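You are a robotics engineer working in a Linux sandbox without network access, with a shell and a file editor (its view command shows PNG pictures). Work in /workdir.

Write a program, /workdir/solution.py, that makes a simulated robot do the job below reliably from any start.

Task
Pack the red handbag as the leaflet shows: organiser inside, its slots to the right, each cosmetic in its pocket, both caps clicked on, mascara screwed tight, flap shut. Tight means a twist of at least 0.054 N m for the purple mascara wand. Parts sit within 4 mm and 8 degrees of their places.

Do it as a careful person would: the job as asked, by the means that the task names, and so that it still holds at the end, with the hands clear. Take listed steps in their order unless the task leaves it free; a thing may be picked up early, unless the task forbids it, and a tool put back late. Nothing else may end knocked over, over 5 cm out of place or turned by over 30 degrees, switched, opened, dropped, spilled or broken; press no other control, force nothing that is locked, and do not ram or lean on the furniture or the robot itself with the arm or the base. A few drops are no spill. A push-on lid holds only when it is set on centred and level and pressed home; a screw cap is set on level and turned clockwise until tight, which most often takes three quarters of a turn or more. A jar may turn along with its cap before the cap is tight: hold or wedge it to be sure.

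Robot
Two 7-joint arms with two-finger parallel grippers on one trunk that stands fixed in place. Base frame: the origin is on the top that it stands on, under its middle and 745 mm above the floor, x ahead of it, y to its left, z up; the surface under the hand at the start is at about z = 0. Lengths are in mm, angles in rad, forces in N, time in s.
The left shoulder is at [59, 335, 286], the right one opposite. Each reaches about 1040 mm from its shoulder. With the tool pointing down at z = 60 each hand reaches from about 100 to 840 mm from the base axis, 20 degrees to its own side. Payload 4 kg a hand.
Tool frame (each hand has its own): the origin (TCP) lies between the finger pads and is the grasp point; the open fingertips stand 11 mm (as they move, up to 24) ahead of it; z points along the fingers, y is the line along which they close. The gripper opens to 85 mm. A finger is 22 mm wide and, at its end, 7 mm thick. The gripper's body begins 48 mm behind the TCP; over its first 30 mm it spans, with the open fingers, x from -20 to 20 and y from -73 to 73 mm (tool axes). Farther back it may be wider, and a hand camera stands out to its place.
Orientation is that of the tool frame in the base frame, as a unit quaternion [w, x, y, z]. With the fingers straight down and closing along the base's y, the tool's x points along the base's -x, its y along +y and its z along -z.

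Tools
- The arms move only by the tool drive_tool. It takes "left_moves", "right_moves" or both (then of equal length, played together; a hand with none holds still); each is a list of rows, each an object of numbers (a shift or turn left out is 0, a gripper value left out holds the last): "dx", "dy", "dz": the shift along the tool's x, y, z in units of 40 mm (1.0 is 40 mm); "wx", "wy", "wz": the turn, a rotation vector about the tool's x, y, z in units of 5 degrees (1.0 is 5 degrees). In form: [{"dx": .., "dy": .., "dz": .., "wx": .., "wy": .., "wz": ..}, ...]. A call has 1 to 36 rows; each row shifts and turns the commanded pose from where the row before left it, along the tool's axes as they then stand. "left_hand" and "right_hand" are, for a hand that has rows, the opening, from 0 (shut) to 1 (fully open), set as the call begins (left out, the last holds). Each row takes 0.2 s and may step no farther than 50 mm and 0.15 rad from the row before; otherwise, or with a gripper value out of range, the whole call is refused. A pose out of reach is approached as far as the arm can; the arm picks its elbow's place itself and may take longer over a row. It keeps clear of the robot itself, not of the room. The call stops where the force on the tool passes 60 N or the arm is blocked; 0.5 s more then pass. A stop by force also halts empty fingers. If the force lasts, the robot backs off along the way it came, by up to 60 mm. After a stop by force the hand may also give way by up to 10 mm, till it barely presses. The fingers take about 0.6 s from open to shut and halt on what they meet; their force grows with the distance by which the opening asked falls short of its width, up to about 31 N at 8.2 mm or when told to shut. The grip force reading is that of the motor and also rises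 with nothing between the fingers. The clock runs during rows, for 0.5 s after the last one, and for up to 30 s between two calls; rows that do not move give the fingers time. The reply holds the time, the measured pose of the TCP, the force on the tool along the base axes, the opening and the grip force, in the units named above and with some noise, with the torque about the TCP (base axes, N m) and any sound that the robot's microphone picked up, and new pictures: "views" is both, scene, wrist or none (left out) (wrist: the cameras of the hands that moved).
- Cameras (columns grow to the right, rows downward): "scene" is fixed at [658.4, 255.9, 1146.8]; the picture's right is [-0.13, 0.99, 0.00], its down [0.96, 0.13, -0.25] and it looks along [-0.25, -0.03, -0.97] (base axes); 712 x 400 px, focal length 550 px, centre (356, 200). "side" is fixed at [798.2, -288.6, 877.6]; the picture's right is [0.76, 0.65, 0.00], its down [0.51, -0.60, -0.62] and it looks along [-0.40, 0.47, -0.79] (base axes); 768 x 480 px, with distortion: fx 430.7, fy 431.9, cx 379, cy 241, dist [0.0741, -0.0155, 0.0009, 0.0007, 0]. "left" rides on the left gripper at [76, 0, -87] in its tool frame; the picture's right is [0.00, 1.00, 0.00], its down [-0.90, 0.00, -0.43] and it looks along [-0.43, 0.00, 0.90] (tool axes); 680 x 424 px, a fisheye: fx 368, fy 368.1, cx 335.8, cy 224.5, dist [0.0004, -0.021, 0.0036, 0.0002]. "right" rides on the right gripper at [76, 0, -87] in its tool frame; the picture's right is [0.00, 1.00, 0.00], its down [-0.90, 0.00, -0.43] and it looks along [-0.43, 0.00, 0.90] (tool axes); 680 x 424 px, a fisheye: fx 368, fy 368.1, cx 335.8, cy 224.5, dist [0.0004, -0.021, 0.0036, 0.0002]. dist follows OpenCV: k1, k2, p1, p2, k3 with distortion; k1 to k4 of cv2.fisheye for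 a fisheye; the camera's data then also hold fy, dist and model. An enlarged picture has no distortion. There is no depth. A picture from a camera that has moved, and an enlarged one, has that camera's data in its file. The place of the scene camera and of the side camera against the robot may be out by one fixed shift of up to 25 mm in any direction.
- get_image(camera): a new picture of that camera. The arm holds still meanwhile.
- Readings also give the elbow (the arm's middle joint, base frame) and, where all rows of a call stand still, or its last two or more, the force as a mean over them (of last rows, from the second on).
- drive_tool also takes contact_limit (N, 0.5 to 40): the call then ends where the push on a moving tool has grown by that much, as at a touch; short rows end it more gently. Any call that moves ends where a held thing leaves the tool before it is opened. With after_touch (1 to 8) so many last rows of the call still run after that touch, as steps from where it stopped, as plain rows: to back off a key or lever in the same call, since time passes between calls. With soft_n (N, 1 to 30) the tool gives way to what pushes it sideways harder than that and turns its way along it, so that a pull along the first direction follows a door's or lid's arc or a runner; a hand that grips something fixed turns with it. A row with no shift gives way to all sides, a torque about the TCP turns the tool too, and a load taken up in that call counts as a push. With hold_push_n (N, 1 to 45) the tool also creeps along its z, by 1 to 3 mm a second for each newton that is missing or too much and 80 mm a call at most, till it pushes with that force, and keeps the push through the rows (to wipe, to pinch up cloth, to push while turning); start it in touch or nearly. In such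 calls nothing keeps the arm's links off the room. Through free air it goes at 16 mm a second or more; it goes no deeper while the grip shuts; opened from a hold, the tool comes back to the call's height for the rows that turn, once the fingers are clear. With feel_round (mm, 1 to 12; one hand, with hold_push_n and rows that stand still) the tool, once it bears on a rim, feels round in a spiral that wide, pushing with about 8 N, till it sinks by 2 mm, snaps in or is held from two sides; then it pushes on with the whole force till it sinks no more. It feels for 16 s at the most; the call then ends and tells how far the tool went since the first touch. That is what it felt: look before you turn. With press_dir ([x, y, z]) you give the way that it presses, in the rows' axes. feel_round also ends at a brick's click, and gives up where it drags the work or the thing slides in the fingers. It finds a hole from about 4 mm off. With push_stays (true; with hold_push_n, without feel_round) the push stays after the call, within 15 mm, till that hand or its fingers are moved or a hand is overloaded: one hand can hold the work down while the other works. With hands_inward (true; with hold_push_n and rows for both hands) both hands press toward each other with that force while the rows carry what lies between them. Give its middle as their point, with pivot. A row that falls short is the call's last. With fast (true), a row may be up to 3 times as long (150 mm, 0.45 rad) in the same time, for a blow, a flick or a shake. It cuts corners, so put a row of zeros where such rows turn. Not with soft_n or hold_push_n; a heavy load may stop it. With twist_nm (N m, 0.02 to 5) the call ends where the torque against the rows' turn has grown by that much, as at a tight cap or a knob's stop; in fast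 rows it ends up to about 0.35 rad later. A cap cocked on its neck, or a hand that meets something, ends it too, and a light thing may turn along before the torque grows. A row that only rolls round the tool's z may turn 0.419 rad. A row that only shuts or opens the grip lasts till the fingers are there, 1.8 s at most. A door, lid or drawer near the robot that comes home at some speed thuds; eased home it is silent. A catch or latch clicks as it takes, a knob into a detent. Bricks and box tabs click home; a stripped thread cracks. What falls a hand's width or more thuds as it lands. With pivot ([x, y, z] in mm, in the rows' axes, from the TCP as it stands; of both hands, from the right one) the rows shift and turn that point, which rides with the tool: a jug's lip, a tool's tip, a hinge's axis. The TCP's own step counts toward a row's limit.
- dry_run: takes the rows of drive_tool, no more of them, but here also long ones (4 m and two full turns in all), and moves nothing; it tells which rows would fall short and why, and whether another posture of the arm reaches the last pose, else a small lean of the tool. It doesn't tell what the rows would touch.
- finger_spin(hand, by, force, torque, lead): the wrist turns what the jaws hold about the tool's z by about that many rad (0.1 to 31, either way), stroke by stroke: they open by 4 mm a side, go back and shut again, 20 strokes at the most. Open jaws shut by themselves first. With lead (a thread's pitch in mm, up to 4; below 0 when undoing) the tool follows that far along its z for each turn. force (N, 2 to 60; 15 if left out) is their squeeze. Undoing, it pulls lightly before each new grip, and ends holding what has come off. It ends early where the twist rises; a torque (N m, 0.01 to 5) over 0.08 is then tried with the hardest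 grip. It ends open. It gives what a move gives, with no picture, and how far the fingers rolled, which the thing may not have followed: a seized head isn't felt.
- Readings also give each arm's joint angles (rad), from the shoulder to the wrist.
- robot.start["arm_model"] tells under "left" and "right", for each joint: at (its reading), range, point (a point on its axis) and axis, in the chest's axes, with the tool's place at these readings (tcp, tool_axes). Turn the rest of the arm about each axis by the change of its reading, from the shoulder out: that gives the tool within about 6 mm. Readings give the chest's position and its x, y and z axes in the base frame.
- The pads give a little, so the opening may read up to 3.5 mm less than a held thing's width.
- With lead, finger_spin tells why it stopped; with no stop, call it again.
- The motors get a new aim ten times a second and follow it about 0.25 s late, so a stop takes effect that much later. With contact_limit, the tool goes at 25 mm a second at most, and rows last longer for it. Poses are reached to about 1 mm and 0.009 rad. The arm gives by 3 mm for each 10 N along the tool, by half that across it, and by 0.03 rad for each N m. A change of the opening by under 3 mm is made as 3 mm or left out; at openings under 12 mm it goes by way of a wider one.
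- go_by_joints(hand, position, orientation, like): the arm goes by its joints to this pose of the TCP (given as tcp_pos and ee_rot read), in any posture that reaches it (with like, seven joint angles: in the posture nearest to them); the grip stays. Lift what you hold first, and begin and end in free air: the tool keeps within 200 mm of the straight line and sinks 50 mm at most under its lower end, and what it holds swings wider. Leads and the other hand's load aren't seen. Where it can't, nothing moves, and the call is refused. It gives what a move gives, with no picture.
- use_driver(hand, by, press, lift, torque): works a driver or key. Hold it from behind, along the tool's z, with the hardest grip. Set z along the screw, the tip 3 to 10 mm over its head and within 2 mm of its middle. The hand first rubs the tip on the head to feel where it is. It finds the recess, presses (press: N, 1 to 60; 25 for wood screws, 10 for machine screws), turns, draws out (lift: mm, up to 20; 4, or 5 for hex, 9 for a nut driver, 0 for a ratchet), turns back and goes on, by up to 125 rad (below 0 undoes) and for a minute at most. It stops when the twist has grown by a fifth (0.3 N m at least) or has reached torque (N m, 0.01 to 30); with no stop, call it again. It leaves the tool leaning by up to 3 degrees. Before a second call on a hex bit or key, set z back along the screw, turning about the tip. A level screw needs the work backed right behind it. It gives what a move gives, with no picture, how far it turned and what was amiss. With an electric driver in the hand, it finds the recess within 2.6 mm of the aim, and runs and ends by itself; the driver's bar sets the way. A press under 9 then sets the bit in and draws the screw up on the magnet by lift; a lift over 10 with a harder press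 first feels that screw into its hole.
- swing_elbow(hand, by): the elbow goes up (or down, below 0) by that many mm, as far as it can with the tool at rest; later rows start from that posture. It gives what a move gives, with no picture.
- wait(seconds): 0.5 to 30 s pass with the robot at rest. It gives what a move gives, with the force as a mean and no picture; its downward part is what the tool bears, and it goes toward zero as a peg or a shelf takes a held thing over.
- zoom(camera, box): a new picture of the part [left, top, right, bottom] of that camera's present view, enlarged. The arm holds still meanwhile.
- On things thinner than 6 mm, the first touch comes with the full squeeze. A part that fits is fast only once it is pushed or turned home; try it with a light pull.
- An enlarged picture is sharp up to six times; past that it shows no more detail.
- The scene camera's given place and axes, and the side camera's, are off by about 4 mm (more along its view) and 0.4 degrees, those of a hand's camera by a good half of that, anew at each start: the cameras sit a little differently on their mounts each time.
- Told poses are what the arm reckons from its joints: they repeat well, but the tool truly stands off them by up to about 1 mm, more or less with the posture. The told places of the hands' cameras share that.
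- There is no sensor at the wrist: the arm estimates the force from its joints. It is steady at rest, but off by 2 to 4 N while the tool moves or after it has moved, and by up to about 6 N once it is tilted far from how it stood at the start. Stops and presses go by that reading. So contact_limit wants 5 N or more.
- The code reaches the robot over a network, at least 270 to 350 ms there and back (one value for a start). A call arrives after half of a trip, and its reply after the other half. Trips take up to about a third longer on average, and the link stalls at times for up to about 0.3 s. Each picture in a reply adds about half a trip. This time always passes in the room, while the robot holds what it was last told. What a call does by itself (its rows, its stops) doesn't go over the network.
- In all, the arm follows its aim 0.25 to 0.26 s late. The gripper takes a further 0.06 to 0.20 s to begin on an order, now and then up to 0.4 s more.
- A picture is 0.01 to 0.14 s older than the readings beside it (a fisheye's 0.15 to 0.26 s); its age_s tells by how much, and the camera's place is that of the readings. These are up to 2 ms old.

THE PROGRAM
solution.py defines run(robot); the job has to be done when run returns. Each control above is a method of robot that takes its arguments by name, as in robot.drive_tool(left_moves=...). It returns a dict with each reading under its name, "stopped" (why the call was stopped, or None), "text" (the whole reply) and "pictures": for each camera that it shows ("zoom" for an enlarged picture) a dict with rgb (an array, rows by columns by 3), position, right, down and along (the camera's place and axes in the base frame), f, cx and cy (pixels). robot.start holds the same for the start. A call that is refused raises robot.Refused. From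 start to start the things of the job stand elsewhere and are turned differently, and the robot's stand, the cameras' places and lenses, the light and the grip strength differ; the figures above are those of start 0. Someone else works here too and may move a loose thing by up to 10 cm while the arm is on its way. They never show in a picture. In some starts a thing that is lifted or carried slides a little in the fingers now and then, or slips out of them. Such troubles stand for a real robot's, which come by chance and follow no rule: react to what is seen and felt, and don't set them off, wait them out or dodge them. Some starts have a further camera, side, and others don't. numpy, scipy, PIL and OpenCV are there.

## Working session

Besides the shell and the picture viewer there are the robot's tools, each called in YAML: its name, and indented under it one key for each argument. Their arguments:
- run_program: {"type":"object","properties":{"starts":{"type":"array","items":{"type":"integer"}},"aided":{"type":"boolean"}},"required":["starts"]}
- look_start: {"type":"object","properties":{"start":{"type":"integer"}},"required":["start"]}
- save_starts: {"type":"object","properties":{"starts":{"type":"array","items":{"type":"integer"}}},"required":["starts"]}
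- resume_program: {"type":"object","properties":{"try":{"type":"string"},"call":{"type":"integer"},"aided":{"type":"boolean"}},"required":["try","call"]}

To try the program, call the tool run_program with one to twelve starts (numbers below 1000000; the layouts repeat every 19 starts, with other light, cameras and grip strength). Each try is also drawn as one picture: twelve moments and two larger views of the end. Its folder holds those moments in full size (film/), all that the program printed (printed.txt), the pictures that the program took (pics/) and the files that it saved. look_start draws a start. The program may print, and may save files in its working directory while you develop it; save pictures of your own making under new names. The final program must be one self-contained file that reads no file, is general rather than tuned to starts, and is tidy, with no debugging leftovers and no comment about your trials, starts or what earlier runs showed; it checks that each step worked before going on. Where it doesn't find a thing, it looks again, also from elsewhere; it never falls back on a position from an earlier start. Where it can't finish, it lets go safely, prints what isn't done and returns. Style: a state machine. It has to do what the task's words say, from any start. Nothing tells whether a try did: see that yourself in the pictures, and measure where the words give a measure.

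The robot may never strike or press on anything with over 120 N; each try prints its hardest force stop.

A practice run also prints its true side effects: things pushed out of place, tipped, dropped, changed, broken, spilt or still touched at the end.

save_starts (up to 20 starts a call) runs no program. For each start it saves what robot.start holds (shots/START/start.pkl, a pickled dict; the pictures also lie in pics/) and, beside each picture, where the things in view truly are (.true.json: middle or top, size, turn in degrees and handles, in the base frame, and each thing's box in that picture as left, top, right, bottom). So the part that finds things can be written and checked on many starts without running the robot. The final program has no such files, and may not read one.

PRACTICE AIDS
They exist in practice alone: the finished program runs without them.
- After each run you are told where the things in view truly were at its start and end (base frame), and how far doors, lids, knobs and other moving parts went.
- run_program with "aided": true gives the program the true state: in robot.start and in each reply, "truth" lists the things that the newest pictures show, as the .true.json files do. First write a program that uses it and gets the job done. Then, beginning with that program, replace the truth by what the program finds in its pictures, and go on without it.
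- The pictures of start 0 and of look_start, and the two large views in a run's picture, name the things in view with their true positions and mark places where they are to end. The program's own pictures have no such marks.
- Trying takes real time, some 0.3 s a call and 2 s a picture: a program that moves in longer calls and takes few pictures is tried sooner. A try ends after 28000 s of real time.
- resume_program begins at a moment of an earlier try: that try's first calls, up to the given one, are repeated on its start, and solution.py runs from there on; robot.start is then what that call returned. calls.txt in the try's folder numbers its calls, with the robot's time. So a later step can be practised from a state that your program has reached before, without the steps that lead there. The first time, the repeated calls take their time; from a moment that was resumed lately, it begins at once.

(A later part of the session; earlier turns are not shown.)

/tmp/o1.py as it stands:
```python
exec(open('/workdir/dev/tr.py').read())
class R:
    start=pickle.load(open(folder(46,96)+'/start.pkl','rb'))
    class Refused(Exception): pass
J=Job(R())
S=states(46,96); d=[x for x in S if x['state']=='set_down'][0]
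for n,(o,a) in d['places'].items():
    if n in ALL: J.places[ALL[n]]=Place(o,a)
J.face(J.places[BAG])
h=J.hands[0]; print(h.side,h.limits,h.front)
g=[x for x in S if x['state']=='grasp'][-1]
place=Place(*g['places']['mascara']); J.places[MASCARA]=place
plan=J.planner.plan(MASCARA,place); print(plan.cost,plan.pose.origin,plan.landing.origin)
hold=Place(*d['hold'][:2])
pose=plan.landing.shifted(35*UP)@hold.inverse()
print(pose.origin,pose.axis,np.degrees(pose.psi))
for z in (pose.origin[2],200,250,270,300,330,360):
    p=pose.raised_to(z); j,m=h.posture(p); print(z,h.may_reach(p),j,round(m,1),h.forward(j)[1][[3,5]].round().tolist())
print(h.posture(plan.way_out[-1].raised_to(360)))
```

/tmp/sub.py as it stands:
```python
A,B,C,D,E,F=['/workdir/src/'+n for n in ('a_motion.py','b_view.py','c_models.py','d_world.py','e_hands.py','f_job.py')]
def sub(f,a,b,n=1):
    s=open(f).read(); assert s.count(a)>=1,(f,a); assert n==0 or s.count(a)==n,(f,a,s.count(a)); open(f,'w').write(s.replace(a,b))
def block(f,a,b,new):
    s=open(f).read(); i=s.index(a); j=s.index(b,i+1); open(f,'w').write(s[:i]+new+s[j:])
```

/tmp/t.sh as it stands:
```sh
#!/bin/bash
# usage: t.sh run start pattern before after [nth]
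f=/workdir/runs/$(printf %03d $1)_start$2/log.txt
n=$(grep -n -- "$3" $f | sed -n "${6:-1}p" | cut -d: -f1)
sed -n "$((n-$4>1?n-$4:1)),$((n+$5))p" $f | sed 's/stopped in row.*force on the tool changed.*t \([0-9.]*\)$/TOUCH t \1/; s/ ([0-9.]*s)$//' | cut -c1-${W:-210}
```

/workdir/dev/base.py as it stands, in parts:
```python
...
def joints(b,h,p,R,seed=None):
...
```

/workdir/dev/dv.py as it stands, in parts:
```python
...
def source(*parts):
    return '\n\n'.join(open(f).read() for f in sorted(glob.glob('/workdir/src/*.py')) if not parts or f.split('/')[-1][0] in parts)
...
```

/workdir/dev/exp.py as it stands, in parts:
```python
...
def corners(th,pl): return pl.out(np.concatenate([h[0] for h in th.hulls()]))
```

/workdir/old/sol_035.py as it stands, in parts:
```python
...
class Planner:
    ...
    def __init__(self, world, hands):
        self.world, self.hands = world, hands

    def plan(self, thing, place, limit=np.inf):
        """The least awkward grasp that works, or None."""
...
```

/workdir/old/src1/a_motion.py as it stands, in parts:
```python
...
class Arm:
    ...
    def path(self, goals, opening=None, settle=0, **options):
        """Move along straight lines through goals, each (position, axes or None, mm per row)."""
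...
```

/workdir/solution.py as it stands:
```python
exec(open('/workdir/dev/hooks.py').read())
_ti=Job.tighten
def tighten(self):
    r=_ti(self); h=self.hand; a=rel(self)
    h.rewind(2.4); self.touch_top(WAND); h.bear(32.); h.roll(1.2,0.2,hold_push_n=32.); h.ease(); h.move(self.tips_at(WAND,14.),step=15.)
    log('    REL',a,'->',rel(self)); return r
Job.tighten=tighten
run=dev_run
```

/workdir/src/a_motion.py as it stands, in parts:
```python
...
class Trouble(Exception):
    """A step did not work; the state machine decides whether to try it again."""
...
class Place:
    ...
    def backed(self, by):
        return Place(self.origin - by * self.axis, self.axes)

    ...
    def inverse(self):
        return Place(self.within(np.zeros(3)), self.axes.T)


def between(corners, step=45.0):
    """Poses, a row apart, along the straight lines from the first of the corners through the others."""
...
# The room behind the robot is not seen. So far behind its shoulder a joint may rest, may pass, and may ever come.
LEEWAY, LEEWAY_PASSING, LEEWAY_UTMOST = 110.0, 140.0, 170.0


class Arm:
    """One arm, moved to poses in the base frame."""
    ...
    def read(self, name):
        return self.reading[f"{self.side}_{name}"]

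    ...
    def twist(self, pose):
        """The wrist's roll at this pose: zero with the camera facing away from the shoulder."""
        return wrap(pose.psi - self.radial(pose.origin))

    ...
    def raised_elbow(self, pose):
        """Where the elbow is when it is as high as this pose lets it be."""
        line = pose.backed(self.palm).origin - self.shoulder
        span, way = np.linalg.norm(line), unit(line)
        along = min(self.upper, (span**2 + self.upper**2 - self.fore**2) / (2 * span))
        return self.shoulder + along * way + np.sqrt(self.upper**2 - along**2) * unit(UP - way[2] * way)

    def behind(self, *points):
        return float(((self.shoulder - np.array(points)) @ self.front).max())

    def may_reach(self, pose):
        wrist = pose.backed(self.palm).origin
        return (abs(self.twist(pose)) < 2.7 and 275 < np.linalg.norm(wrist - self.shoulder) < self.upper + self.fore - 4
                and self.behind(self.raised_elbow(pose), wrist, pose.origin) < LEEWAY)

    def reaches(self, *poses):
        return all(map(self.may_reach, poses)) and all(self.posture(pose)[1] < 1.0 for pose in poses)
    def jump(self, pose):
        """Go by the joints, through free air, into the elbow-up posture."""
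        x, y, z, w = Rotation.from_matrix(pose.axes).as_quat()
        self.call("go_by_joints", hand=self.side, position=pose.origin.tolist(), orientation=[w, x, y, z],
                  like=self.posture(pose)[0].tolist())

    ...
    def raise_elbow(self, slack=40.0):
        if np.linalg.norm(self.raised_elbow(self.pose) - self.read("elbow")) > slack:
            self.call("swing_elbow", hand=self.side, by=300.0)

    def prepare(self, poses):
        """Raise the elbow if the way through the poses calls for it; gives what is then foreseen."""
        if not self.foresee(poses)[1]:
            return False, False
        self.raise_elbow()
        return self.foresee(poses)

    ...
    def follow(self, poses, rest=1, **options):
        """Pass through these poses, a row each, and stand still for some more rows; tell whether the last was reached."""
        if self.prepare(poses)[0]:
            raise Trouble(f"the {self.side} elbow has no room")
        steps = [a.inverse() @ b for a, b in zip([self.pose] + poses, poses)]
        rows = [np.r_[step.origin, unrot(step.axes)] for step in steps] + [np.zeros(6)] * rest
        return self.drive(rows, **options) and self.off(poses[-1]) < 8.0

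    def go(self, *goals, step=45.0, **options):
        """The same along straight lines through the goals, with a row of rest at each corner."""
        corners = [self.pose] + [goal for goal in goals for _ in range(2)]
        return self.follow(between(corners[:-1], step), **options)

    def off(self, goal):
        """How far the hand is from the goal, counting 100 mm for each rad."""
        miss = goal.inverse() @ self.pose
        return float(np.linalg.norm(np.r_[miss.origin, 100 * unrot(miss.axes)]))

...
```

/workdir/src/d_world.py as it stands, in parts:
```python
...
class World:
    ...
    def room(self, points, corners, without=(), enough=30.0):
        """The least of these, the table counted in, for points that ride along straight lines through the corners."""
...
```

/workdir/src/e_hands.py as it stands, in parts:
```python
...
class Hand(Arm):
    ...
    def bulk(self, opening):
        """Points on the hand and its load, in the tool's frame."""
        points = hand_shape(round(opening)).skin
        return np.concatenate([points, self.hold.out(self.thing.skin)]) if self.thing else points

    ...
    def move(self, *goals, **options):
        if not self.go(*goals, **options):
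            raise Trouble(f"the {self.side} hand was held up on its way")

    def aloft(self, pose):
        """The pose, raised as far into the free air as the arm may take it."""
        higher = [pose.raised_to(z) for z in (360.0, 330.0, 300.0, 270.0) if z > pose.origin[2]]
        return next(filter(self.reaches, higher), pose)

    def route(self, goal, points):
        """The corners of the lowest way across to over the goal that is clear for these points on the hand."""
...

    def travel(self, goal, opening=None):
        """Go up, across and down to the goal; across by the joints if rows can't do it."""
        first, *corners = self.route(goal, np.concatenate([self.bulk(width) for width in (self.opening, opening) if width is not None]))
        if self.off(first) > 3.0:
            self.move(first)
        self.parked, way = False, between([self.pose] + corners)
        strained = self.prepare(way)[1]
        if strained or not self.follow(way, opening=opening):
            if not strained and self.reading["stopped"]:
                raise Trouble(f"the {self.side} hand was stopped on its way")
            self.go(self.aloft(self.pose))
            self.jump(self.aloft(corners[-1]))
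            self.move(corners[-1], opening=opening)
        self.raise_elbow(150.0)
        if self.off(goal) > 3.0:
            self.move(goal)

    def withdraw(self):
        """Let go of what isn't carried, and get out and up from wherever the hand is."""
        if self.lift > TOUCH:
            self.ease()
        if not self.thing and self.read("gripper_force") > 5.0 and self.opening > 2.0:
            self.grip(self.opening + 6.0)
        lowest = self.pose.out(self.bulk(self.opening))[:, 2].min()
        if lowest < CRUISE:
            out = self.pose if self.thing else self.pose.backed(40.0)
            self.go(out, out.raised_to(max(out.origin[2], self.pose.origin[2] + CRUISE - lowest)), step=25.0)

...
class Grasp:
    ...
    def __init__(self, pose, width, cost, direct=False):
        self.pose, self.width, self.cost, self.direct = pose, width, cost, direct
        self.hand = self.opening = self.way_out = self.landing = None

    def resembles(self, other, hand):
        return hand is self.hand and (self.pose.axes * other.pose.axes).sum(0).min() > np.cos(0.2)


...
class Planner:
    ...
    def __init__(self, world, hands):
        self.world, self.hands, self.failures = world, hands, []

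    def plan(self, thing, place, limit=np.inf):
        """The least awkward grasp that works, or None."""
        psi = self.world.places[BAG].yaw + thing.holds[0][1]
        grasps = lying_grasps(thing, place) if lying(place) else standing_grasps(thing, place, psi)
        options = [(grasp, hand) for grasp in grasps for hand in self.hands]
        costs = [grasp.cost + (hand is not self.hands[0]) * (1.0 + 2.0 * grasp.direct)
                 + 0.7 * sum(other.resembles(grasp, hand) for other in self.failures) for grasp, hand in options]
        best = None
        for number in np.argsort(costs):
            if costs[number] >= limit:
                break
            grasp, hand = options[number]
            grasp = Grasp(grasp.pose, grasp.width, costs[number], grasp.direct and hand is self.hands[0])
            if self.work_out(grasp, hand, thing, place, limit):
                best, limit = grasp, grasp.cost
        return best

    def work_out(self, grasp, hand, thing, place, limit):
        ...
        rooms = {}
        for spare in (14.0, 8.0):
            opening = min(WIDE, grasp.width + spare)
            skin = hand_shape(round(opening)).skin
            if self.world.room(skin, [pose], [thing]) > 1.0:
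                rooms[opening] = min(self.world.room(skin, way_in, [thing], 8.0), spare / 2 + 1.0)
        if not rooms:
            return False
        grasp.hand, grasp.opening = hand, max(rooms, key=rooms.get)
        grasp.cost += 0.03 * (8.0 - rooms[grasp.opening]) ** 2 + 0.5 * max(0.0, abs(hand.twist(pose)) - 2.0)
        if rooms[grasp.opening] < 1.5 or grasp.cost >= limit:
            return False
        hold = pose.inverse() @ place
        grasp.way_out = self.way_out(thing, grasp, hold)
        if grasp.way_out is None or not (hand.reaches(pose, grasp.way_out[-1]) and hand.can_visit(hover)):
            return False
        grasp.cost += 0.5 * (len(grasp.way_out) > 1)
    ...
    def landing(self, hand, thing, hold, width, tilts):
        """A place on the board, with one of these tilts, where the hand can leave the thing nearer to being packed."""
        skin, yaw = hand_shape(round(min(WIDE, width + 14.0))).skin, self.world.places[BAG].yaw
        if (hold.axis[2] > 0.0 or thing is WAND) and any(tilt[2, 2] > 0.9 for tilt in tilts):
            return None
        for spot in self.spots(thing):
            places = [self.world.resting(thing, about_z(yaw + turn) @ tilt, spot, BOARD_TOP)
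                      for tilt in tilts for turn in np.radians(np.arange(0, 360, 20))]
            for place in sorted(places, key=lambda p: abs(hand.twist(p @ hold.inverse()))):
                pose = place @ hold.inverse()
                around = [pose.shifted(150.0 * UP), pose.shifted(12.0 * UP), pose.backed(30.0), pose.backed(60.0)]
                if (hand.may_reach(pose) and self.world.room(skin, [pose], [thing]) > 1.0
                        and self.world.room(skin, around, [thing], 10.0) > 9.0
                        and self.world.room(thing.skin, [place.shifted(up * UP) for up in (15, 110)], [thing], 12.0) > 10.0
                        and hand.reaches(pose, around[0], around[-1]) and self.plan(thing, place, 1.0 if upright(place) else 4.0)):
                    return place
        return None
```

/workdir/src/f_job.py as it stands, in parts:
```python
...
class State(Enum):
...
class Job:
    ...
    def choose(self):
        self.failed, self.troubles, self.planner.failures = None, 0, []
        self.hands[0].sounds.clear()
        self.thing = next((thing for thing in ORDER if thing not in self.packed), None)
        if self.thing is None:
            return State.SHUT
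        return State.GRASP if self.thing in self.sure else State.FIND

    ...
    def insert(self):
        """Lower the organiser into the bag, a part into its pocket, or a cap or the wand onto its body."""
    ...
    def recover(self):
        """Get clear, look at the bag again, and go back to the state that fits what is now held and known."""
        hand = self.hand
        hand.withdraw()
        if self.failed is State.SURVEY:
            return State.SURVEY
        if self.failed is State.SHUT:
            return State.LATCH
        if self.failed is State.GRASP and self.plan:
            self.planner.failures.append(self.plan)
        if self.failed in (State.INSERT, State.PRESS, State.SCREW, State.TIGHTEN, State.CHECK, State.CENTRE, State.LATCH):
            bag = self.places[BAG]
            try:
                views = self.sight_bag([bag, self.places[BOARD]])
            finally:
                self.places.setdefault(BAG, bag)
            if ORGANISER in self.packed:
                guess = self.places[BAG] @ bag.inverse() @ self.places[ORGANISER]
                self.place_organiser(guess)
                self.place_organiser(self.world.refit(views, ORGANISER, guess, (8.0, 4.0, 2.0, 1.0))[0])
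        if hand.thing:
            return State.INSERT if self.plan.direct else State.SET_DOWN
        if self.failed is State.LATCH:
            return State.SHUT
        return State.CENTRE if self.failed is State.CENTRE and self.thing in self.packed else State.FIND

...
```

```bash
cd /workdir; W=230 /tmp/t.sh 46 95 "held up on its way" 14 22; echo ------; W=230 /tmp/t.sh 46 97 "no hand can get" 30 22
```

```text
 #78 drive l 4  [357.3, 261.9, 174.6] F [1.7, -2.3, -1.4] op 27.7 E [156, 389, 692]   t 166.1
== CHECK perfume call 78 t 166.1
 #79 drive l 2  [357.1, 261.4, 188.9] F [1.6, -1.1, -1.4] op 27.7 E [141, 380, 696]   t 167.4
 #80 drive l 2 {'left_hand': 1.0} [357.2, 263.0, 214.6] F [0.6, -0.7, -0.8] op 85.0 E [119, 368, 701]   t 169.1
 #81 shot 20 left 
    refit organiser [357.4 293.5  78. ] -0.3 share 0.84 moved [0.3 0.1 0. ] TRUE [357.0, 293.0, 78.0] 90.0 t0 ov038
    borne_out perfume 0.55
== CHOOSE perfume call 81 t 169.1
== GRASP mascara call 81 t 169.1
    plan mascara left cost 0.05 direct True tcp [369.  35.  80.] psi 60 axis [ 0.  0. -1.] open 30 out 1 landing None
 #82 drive l 25 {'left_hand': 0.35} [371.3, 34.5, 187.4] F [1.8, -2.2, -0.9] op 30.0 E [398, 346, 536]   t 176.6
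    ELBOW sim [209. 243. 670.] [ 3.56 -0.43  2.75  1.77  0.19  0.99 -1.93] real [3.061, -0.951, 1.595, 1.778, 0.963, 1.429, -2.695]
 #83 swing l 0 {'by': 300.0} [371.3, 34.5, 187.6] F [1.7, -2.2, -0.8] op 30.0 E [398, 345, 536]  left hand out of reach, approached as far as the arm can: row 1 t 177.8
 #84 drive l 2  [371.3, 34.5, 187.6] F [1.7, -2.3, -0.7] op 30.0 E [398, 345, 536]  left hand out of reach, approached as far as the arm can: row 1 (row 1: joint 1 at its end (1 is at the shoulder); short by 38.0 mm and 0.017 rad)
!! TROUBLE the left hand was held up on its way
== RECOVER mascara call 84 t 178.8
== FIND mascara call 84 t 178.8
 #85 drive l 7 {'left_hand': 1.0} [372.1, 33.7, 190.1] F [1.7, -1.9, -0.7] op 84.6 E [398, 345, 537]  left hand out of reach, approached as far as the arm can: row 1 (row 1: joint 1 at its end (1 is at the shoulder); short by 22.0
 #86 drive l 5  [371.5, 33.9, 359.6] F [2.8, -1.0, 2.4] op 84.6 E [331, 340, 608]   t 182.5
 #87 go_by l 0  [345.9, -5.5, 359.2] F [1.9, -1.0, 1.2] op 84.6 E [146, 189, 673]   t 188.6
 #88 drive l 2 {'left_hand': 1.0} [345.7, -5.6, 335.0] F [0.5, -2.2, 2.0] op 84.6 E [148, 187, 672]   t 189.9
 #89 shot 21 left 
    search mascara -> mascara [370.1  34.5  41. ] -0.2 1.07 TRUE [371.0, 32.0, 41.0] 90.0 t0
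    search mascara -> None 0.00 TRUE [371.0, 32.0, 41.0] 90.0 t0
== GRASP mascara call 89 t 189.9
    plan mascara left cost 0.06 direct True tcp [370.  35.  80.] psi 75 axis [ 0.  0. -1.] open 30 out 1 landing None
 #90 drive l 7 {'left_hand': 0.35} [370.2, 35.1, 187.9] F [2.2, -2.5, 0.8] op 30.0 E [181, 215, 672]   t 193.2
 #91 drive l 2  [370.2, 33.9, 150.3] F [2.0, -0.7, 0.4] op 30.4 E [197, 201, 662]   t 194.5
 #92 shot 22 left 
    refit mascara [369.9  32.6  41. ] -0.2 share 0.98 moved [-0.2 -2.   0. ] TRUE [371.0, 32.0, 41.0] 90.0 t0 ov039
 #93 drive l 4  [370.2, 32.5, 109.1] F [1.9, -1.4, 1.2] op 30.4 E [215, 182, 648]   t 196.7
 #94 drive l 9 {'contact_limit': 6.0} [370.3, 32.8, 79.5] F [2.2, -2.9, 0.2] op 30.0 E [228, 167, 635]   t 199.4
 #95 drive l 1 {'left_hand': 0.0} [370.3, 32.7, 79.6] F [2.2, -2.9, 0.4] op 16.0 E [228, 167, 635]   t 200.8
 #96 drive l 9  [369.4, 32.7, 219.8] F [1.3, -2.4, 1.4] op 16.0 E [171, 226, 678]   t 203.5
== INSERT mascara call 96 t 203.5
 #97 drive l 2  [369.6, 33.0, 234.8] F [1.7, -0.1, 0.4] op 16.0 E [166, 231, 681]   t 204.8
 #98 drive l 7  [356.6, 229.9, 233.7] F [2.0, -2.2, 0.1] op 16.0 E [102, 314, 704]   t 207.1
------
 #141 drive l 3  [365.5, 282.7, 158.8] F [0.9, -1.0, -0.2] op 22.8 E [153, 312, 696]   t 279.1
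 #142 drive l 2  [366.0, 282.6, 151.9] F [1.1, -0.7, -0.5] op 22.8 E [157, 310, 695]   t 280.4
 #143 drive l 10 {'contact_limit': 6.0} [367.1, 282.2, 129.7] F [0.0, -0.7, -0.9] op 22.8 E [178, 303, 689] TOUCH t 283.3
 #144 drive l 1 {'left_hand': 0.32} [366.9, 282.2, 129.6] F [-0.3, -0.9, -2.4] op 27.5 E [178, 303, 689]  heard: snap t 284.6
    NEAR flap 12
 #145 drive l 4  [366.7, 281.9, 175.3] F [1.5, -0.8, -1.2] op 27.5 E [139, 313, 699]   t 286.2
== PRESS perfume cap call 145 t 286.2
 #146 drive l 2  [367.8, 282.0, 188.0] F [0.5, -0.9, -1.3] op 27.5 E [130, 315, 700]   t 287.6
 #147 drive l 3  [364.7, 313.3, 187.5] F [0.1, -1.9, -0.6] op 27.5 E [126, 321, 701]   t 289.2
 #148 drive l 2  [365.4, 313.4, 175.7] F [-0.3, 0.7, 0.3] op 27.5 E [136, 319, 700]   t 290.4
 #149 drive l 1 {'left_hand': 0.0} [365.3, 313.4, 175.5] F [-0.3, 0.7, 0.4] op 0.0 E [136, 319, 700]   t 291.9
 #150 drive l 2  [364.8, 314.3, 161.2] F [-0.4, 0.4, -1.0] op 0.0 E [148, 318, 697]   t 293.2
 #151 drive l 10 {'contact_limit': 6.0} [365.7, 313.3, 151.2] F [-1.3, 0.0, 1.2] op 0.0 E [154, 317, 696] TOUCH t 295.6
 #152 drive l 5  [365.5, 282.7, 174.7] F [0.1, -1.1, -0.3] op 0.0 E [139, 314, 699]   t 297.5
 #153 drive l 3  [365.9, 282.6, 153.4] F [0.5, -1.2, -0.6] op 0.0 E [156, 309, 695]   t 299.0
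 #154 drive l 8 {'contact_limit': 6.0} [366.6, 282.3, 145.7] F [0.6, -0.3, 0.4] op 0.0 E [163, 308, 693] TOUCH t 301.3
 #155 drive l 6 {'hold_push_n': 18.0} [368.4, 282.0, 144.9] F [-2.1, 0.2, 18.1] op 0.0 E [164, 308, 693]   t 303.4
 #156 drive l 3  [366.9, 282.2, 145.5] F [0.3, -1.1, 4.5] op 0.0 E [161, 309, 694]   t 304.9
 #157 drive l 5  [366.2, 282.7, 184.1] F [-0.5, -1.4, -0.8] op 0.0 E [130, 317, 700]   t 306.7
== CHECK perfume cap call 157 t 306.7
 #158 drive l 2  [365.7, 282.6, 189.0] F [-0.3, -1.4, -1.5] op 0.0 E [126, 318, 701]   t 308.1
 #159 drive l 2 {'left_hand': 1.0} [366.1, 282.5, 214.9] F [0.2, -0.8, -1.6] op 85.3 E [111, 322, 703]   t 309.4
 #160 shot 32 left 
    refit organiser [365.  313.3  78. ] 0.7 share 0.80 moved [-0.3 -0.2  0. ] TRUE [367.0, 314.0, 78.0] 91.0 t0 ov060
    borne_out perfume cap 0.85
== CHOOSE perfume cap call 160 t 309.4
== FIND lipstick cap call 160 t 309.4
    search lipstick cap -> None 0.00 TRUE [481.0, -76.0, 10.0] -66.0 t90
== GRASP lipstick cap call 160 t 309.4
    plan none
!! TROUBLE no hand can get at the lipstick cap
== RECOVER lipstick cap call 160 t 309.4
== FIND lipstick cap call 160 t 309.4
 #161 drive l 11 {'left_hand': 1.0} [486.6, -31.4, 332.8] F [1.2, 1.9, -2.0] op 85.3 E [281, 221, 627]   t 313.5
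 #162 shot 33 left 
    search lipstick cap -> lipstick cap [479.7 -76.3   9.5] LY -2 0.85 TRUE [481.0, -76.0, 10.0] -66.0 t90
 #163 drive l 7 {'left_hand': 1.0} [662.2, -38.8, 178.9] F [1.5, -0.3, -0.9] op 85.3 E [417, 182, 453]   t 316.9
 #164 drive l 2  [662.2, -39.0, 143.2] F [-0.2, -0.3, -0.4] op 85.3 E [419, 184, 450]   t 318.4
 #165 shot 34 left 
 #166 drive l 2  [662.0, -38.9, 179.6] F [0.7, -1.0, -0.4] op 85.3 E [417, 184, 453]   t 320.5
 #167 drive l 12 {'left_hand': 1.0} [360.5, -9.8, 177.2] F [0.3, -0.1, -1.1] op 85.3 E [193, 191, 660]   t 323.9
 #168 drive l 2  [361.3, -9.3, 161.2] F [-0.7, -0.2, -0.6] op 85.3 E [198, 185, 656]   t 325.2
 #169 shot 35 left 
    search lipstick cap -> lipstick cap [480.5 -74.8   9.5] LY -2 0.92 TRUE [481.0, -76.0, 10.0] -66.0 t90
    refit lipstick cap [481.2 -75.4   9.5] LY -2 share 0.60 moved [ 0.7 -0.7  0. ] TRUE [481.0, -76.0, 10.0] -66.0 t90 ov061
    hollowness lipstick cap (np.float32(0.8931736), np.float64(42.0)) ov062
    hollowness lipstick cap (np.float32(0.014180064), np.float64(0.0)) ov063
== GRASP lipstick cap call 169 t 325.2
    plan lipstick cap left cost 5.78 direct False tcp [481. -82.  25.] psi -92 axis [ 0.  0. -1.] open 50 out 1 landing lipstick cap [298.7  12.3  31.5] LY -141
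 #170 drive l 2  [360.7, -8.9, 185.6] F [-0.1, -0.4, -2.7] op 85.3 E [190, 195, 663]   t 330.5
 #171 drive l 7 {'left_hand': 0.59} [481.8, -82.5, 184.9] F [1.3, 0.0, -0.4] op 50.0 E [256, 116, 590]   t 332.8
 #172 drive l 4  [480.5, -82.4, 94.9] F [2.0, 1.3, -0.6] op 50.0 E [276, 96, 561]   t 334.5
 #173 shot 36 left 
```

```bash
cd /workdir; cat > /tmp/p.py <<'E'
exec(open('/tmp/sub.py').read())
sub(A,'''LEEWAY, LEEWAY_PASSING, LEEWAY_UTMOST = 110.0, 140.0, 170.0
''','''LEEWAY, LEEWAY_PASSING, LEEWAY_UTMOST = 110.0, 140.0, 170.0
# So far the arm has to stay from the mast in the robot's middle.
MAST_BERTH = 110.0
''')
sub(A,'''        wrist = pose.backed(self.palm).origin
        return (abs(self.twist(pose)) < 2.7 and 275 < np.linalg.norm(wrist - self.shoulder) < self.upper + self.fore - 4
                and self.behind(self.raised_elbow(pose), wrist, pose.origin) < LEEWAY)
''','''        wrist = pose.backed(self.palm).origin
        return (abs(self.twist(pose)) < 2.7 and 275 < np.linalg.norm(wrist - self.shoulder) < self.upper + self.fore - 4
                and self.behind(self.raised_elbow(pose), wrist, pose.origin) < LEEWAY
                and np.hypot(*np.linspace(self.shoulder, wrist, 12).T[:2]).min() > MAST_BERTH)
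''')
block(E,'    def travel(self','    def withdraw','''    def hop(self, goal, opening=None):
        """Where rows fell short of the goal, get there through the free air by the joints."""
        self.go(self.aloft(self.pose))
        self.jump(self.aloft(goal))
        self.move(goal, opening=opening)

    def travel(self, goal, opening=None):
        """Go up, across and down to the goal."""
        widths = [width for width in (self.opening, opening) if width is not None]
        first, *corners = self.route(goal, np.concatenate([self.bulk(width) for width in widths]))
        if self.off(first) > 3.0:
            self.move(first)
        self.parked, way = False, between([self.pose] + corners)
        if self.prepare(way)[1] or self.falls_short(self.follow(way, opening=opening)):
            self.hop(corners[-1], opening)
        self.raise_elbow(150.0)
        if self.off(goal) > 3.0 and self.falls_short(self.go(goal)):
            self.hop(goal)

    def falls_short(self, arrived):
        """Whether the last move ended out of the arm's reach; one that was stopped is a trouble."""
        if not arrived and self.reading["stopped"]:
            raise Trouble(f"the {self.side} hand was stopped on its way")
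        return not arrived

''')
sub(E,'''"""Where rows fell short of the goal, get there through the free air by the joints."""''','''"""Get to a goal that rows can't reach, by the joints and through the free air."""''')
sub(E,'''        self.hand = self.opening = self.way_out = self.landing = None

    def resembles(self, other, hand):
        return hand is self.hand and (self.pose.axes * other.pose.axes).sum(0).min() > np.cos(0.2)
''','''        self.hand = self.opening = self.way_out = self.source = self.landing = None


def alike(pose, other, angle):
    """Whether two poses are turned alike, within this angle."""
    return bool((pose.axes * other.axes).sum(0).min() > np.cos(angle))
''')
sub(E,'''        self.world, self.hands, self.failures = world, hands, []
''','''        self.world, self.hands = world, hands
        self.failures, self.missed = [], []
''')
sub(E,'''                 + 0.7 * sum(other.resembles(grasp, hand) for other in self.failures) for grasp, hand in options]''',
'''                 + 0.7 * sum(other.hand is hand and alike(other.pose, grasp.pose, 0.2) for other in self.failures)
                 for grasp, hand in options]''')
sub(E,"grasp.hand, grasp.opening = hand, max(rooms, key=rooms.get)","grasp.hand, grasp.opening, grasp.source = hand, max(rooms, key=rooms.get), place")
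sub(E,'''                if (hand.may_reach(pose) and self.world.room(skin, [pose], [thing]) > 1.0
''','''                if (hand.may_reach(pose) and not any(alike(pose, other, 0.5) for other in self.missed)
                        and self.world.room(skin, [pose], [thing]) > 1.0
''')
s=open(E).read()
s+='''
    def divert(self, grasp):
        """Give a grasp whose landing was not reached another one, or else the place where the thing was taken up."""
        hand = grasp.hand
        self.missed.append(grasp.landing @ hand.hold.inverse())
        grasp.landing = self.landing(hand, hand.thing, hand.hold, grasp.width, [grasp.landing.axes]) or grasp.source
'''
open(E,'w').write(s)
sub(F,"self.failed, self.troubles, self.planner.failures = None, 0, []","self.failed, self.troubles, self.planner.failures, self.planner.missed = None, 0, [], []")
sub(F,'''        if hand.thing:
            return State.INSERT if self.plan.direct else State.SET_DOWN
''','''        if hand.thing and self.failed is State.SET_DOWN:
            self.planner.divert(self.plan)
        if hand.thing:
            return State.INSERT if self.plan.direct else State.SET_DOWN
''')
E
python3 /tmp/p.py; python3 /tmp/o1.py; cat dev/sol_dev.py; cat dev/build.py; grep -n "lipstick cap" runs/046_start97/log.txt | head -5 | cut -c1-200
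```

```text
left [[-3.05  3.05]
 [-2.2   2.2 ]
 [-3.05  3.05]
 [ 0.03  2.53]
 [-3.05  3.05]
 [-2.04  2.04]
 [-3.05  3.05]] [ 1.   -0.03  0.  ]
3.223529685267734 [363.2   22.33  52.01] [452.41 603.19  22.  ]
[441.94 623.1   88.7 ] [ 0.46 -0.85 -0.26] -61.540361019952705
88.69544530200939 True [-1.32  1.31 -0.33  1.16 -0.64  1.62  2.45] 0.0 [[155.0, 725.0, 397.0], [299.0, 886.0, 169.0]]
200 True [-1.37  1.12 -0.43  1.21 -0.65  1.68  2.3 ] 0.0 [[130.0, 701.0, 471.0], [299.0, 886.0, 280.0]]
250 True [-1.39  1.05 -0.49  1.2  -0.65  1.71  2.21] 0.1 [[119.0, 690.0, 496.0], [299.0, 886.0, 330.0]]
270 True [-1.36  1.01 -0.42  1.19 -0.71  1.76  2.22] 0.0 [[127.0, 679.0, 512.0], [299.0, 886.0, 350.0]]
300 True [-1.42  1.   -0.56  1.17 -0.65  1.75  2.11] 0.1 [[106.0, 679.0, 516.0], [299.0, 886.0, 380.0]]
330 True [-1.41  0.95 -0.54  1.15 -0.7   1.8   2.08] 0.0 [[110.0, 667.0, 532.0], [299.0, 886.0, 410.0]]
360 True [-1.34  0.89 -0.38  1.11 -0.82  1.89  2.08] 0.0 [[130.0, 647.0, 554.0], [299.0, 886.0, 440.0]]
(array([0.99, 0.17, 0.  , 1.54, 0.29, 1.3 , 1.34]), 4.832789271234635e-05)
exec(open('/workdir/dev/hooks.py').read())
run=dev_run
import sys; sys.path.insert(0,'/workdir/dev')
from dv import source
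open('/workdir/solution.py','w').write(source())
22:    borne_out lipstick cap 0.00 (0.0s)
28:    search lipstick cap -> lipstick cap [480.3 -70.1   9.5] LY -2 0.84 TRUE [481.0, -76.0, 10.0] -66.0 t90 (0.6s)
293:== FIND lipstick cap call 160 t 309.4
294:    search lipstick cap -> None 0.00 TRUE [481.0, -76.0, 10.0] -66.0 t90 (0.0s)
295:== GRASP lipstick cap call 160 t 309.4
```

```bash
cd /workdir; ls runs/046_start96 | grep -v "^ov\|^shot" | head -20; python3 -c "
import cv2,numpy as np
a=cv2.imread('start0/pics/000_side.png'); b=cv2.imread('start0/pics/000_scene.png'); print(a.shape,b.shape)
b=cv2.copyMakeBorder(b,0,a.shape[0]-b.shape[0],0,0,0)
cv2.imwrite('my/a.png',np.hstack([a,b]))"
```

```text
calls.txt
film
film.png
log.txt
pics
printed.txt
solution.py
start.pkl
states.pkl
(480, 768, 3) (400, 712, 3)
```

View /workdir/my/a.png

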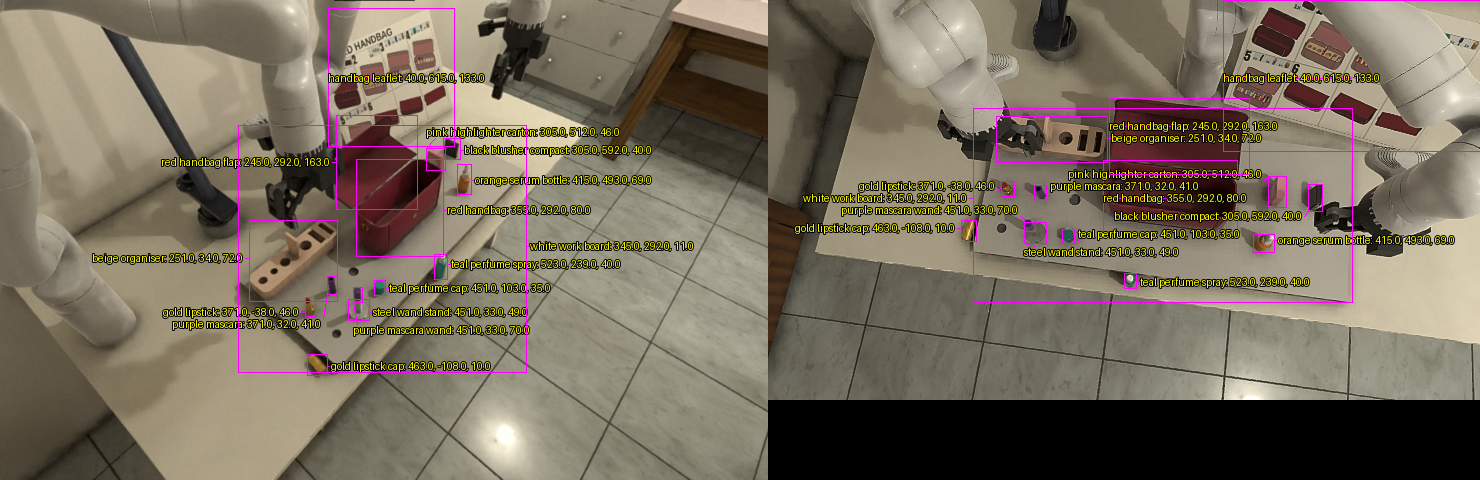

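```bash
cd /workdir; cp dev/sol_dev.py solution.py; mkdir -p old; python3 -c "
import sys; sys.path.insert(0,'dev')
from dv import source
open('old/sol_047.py','w').write(source())"
```

```text
(no output)
```

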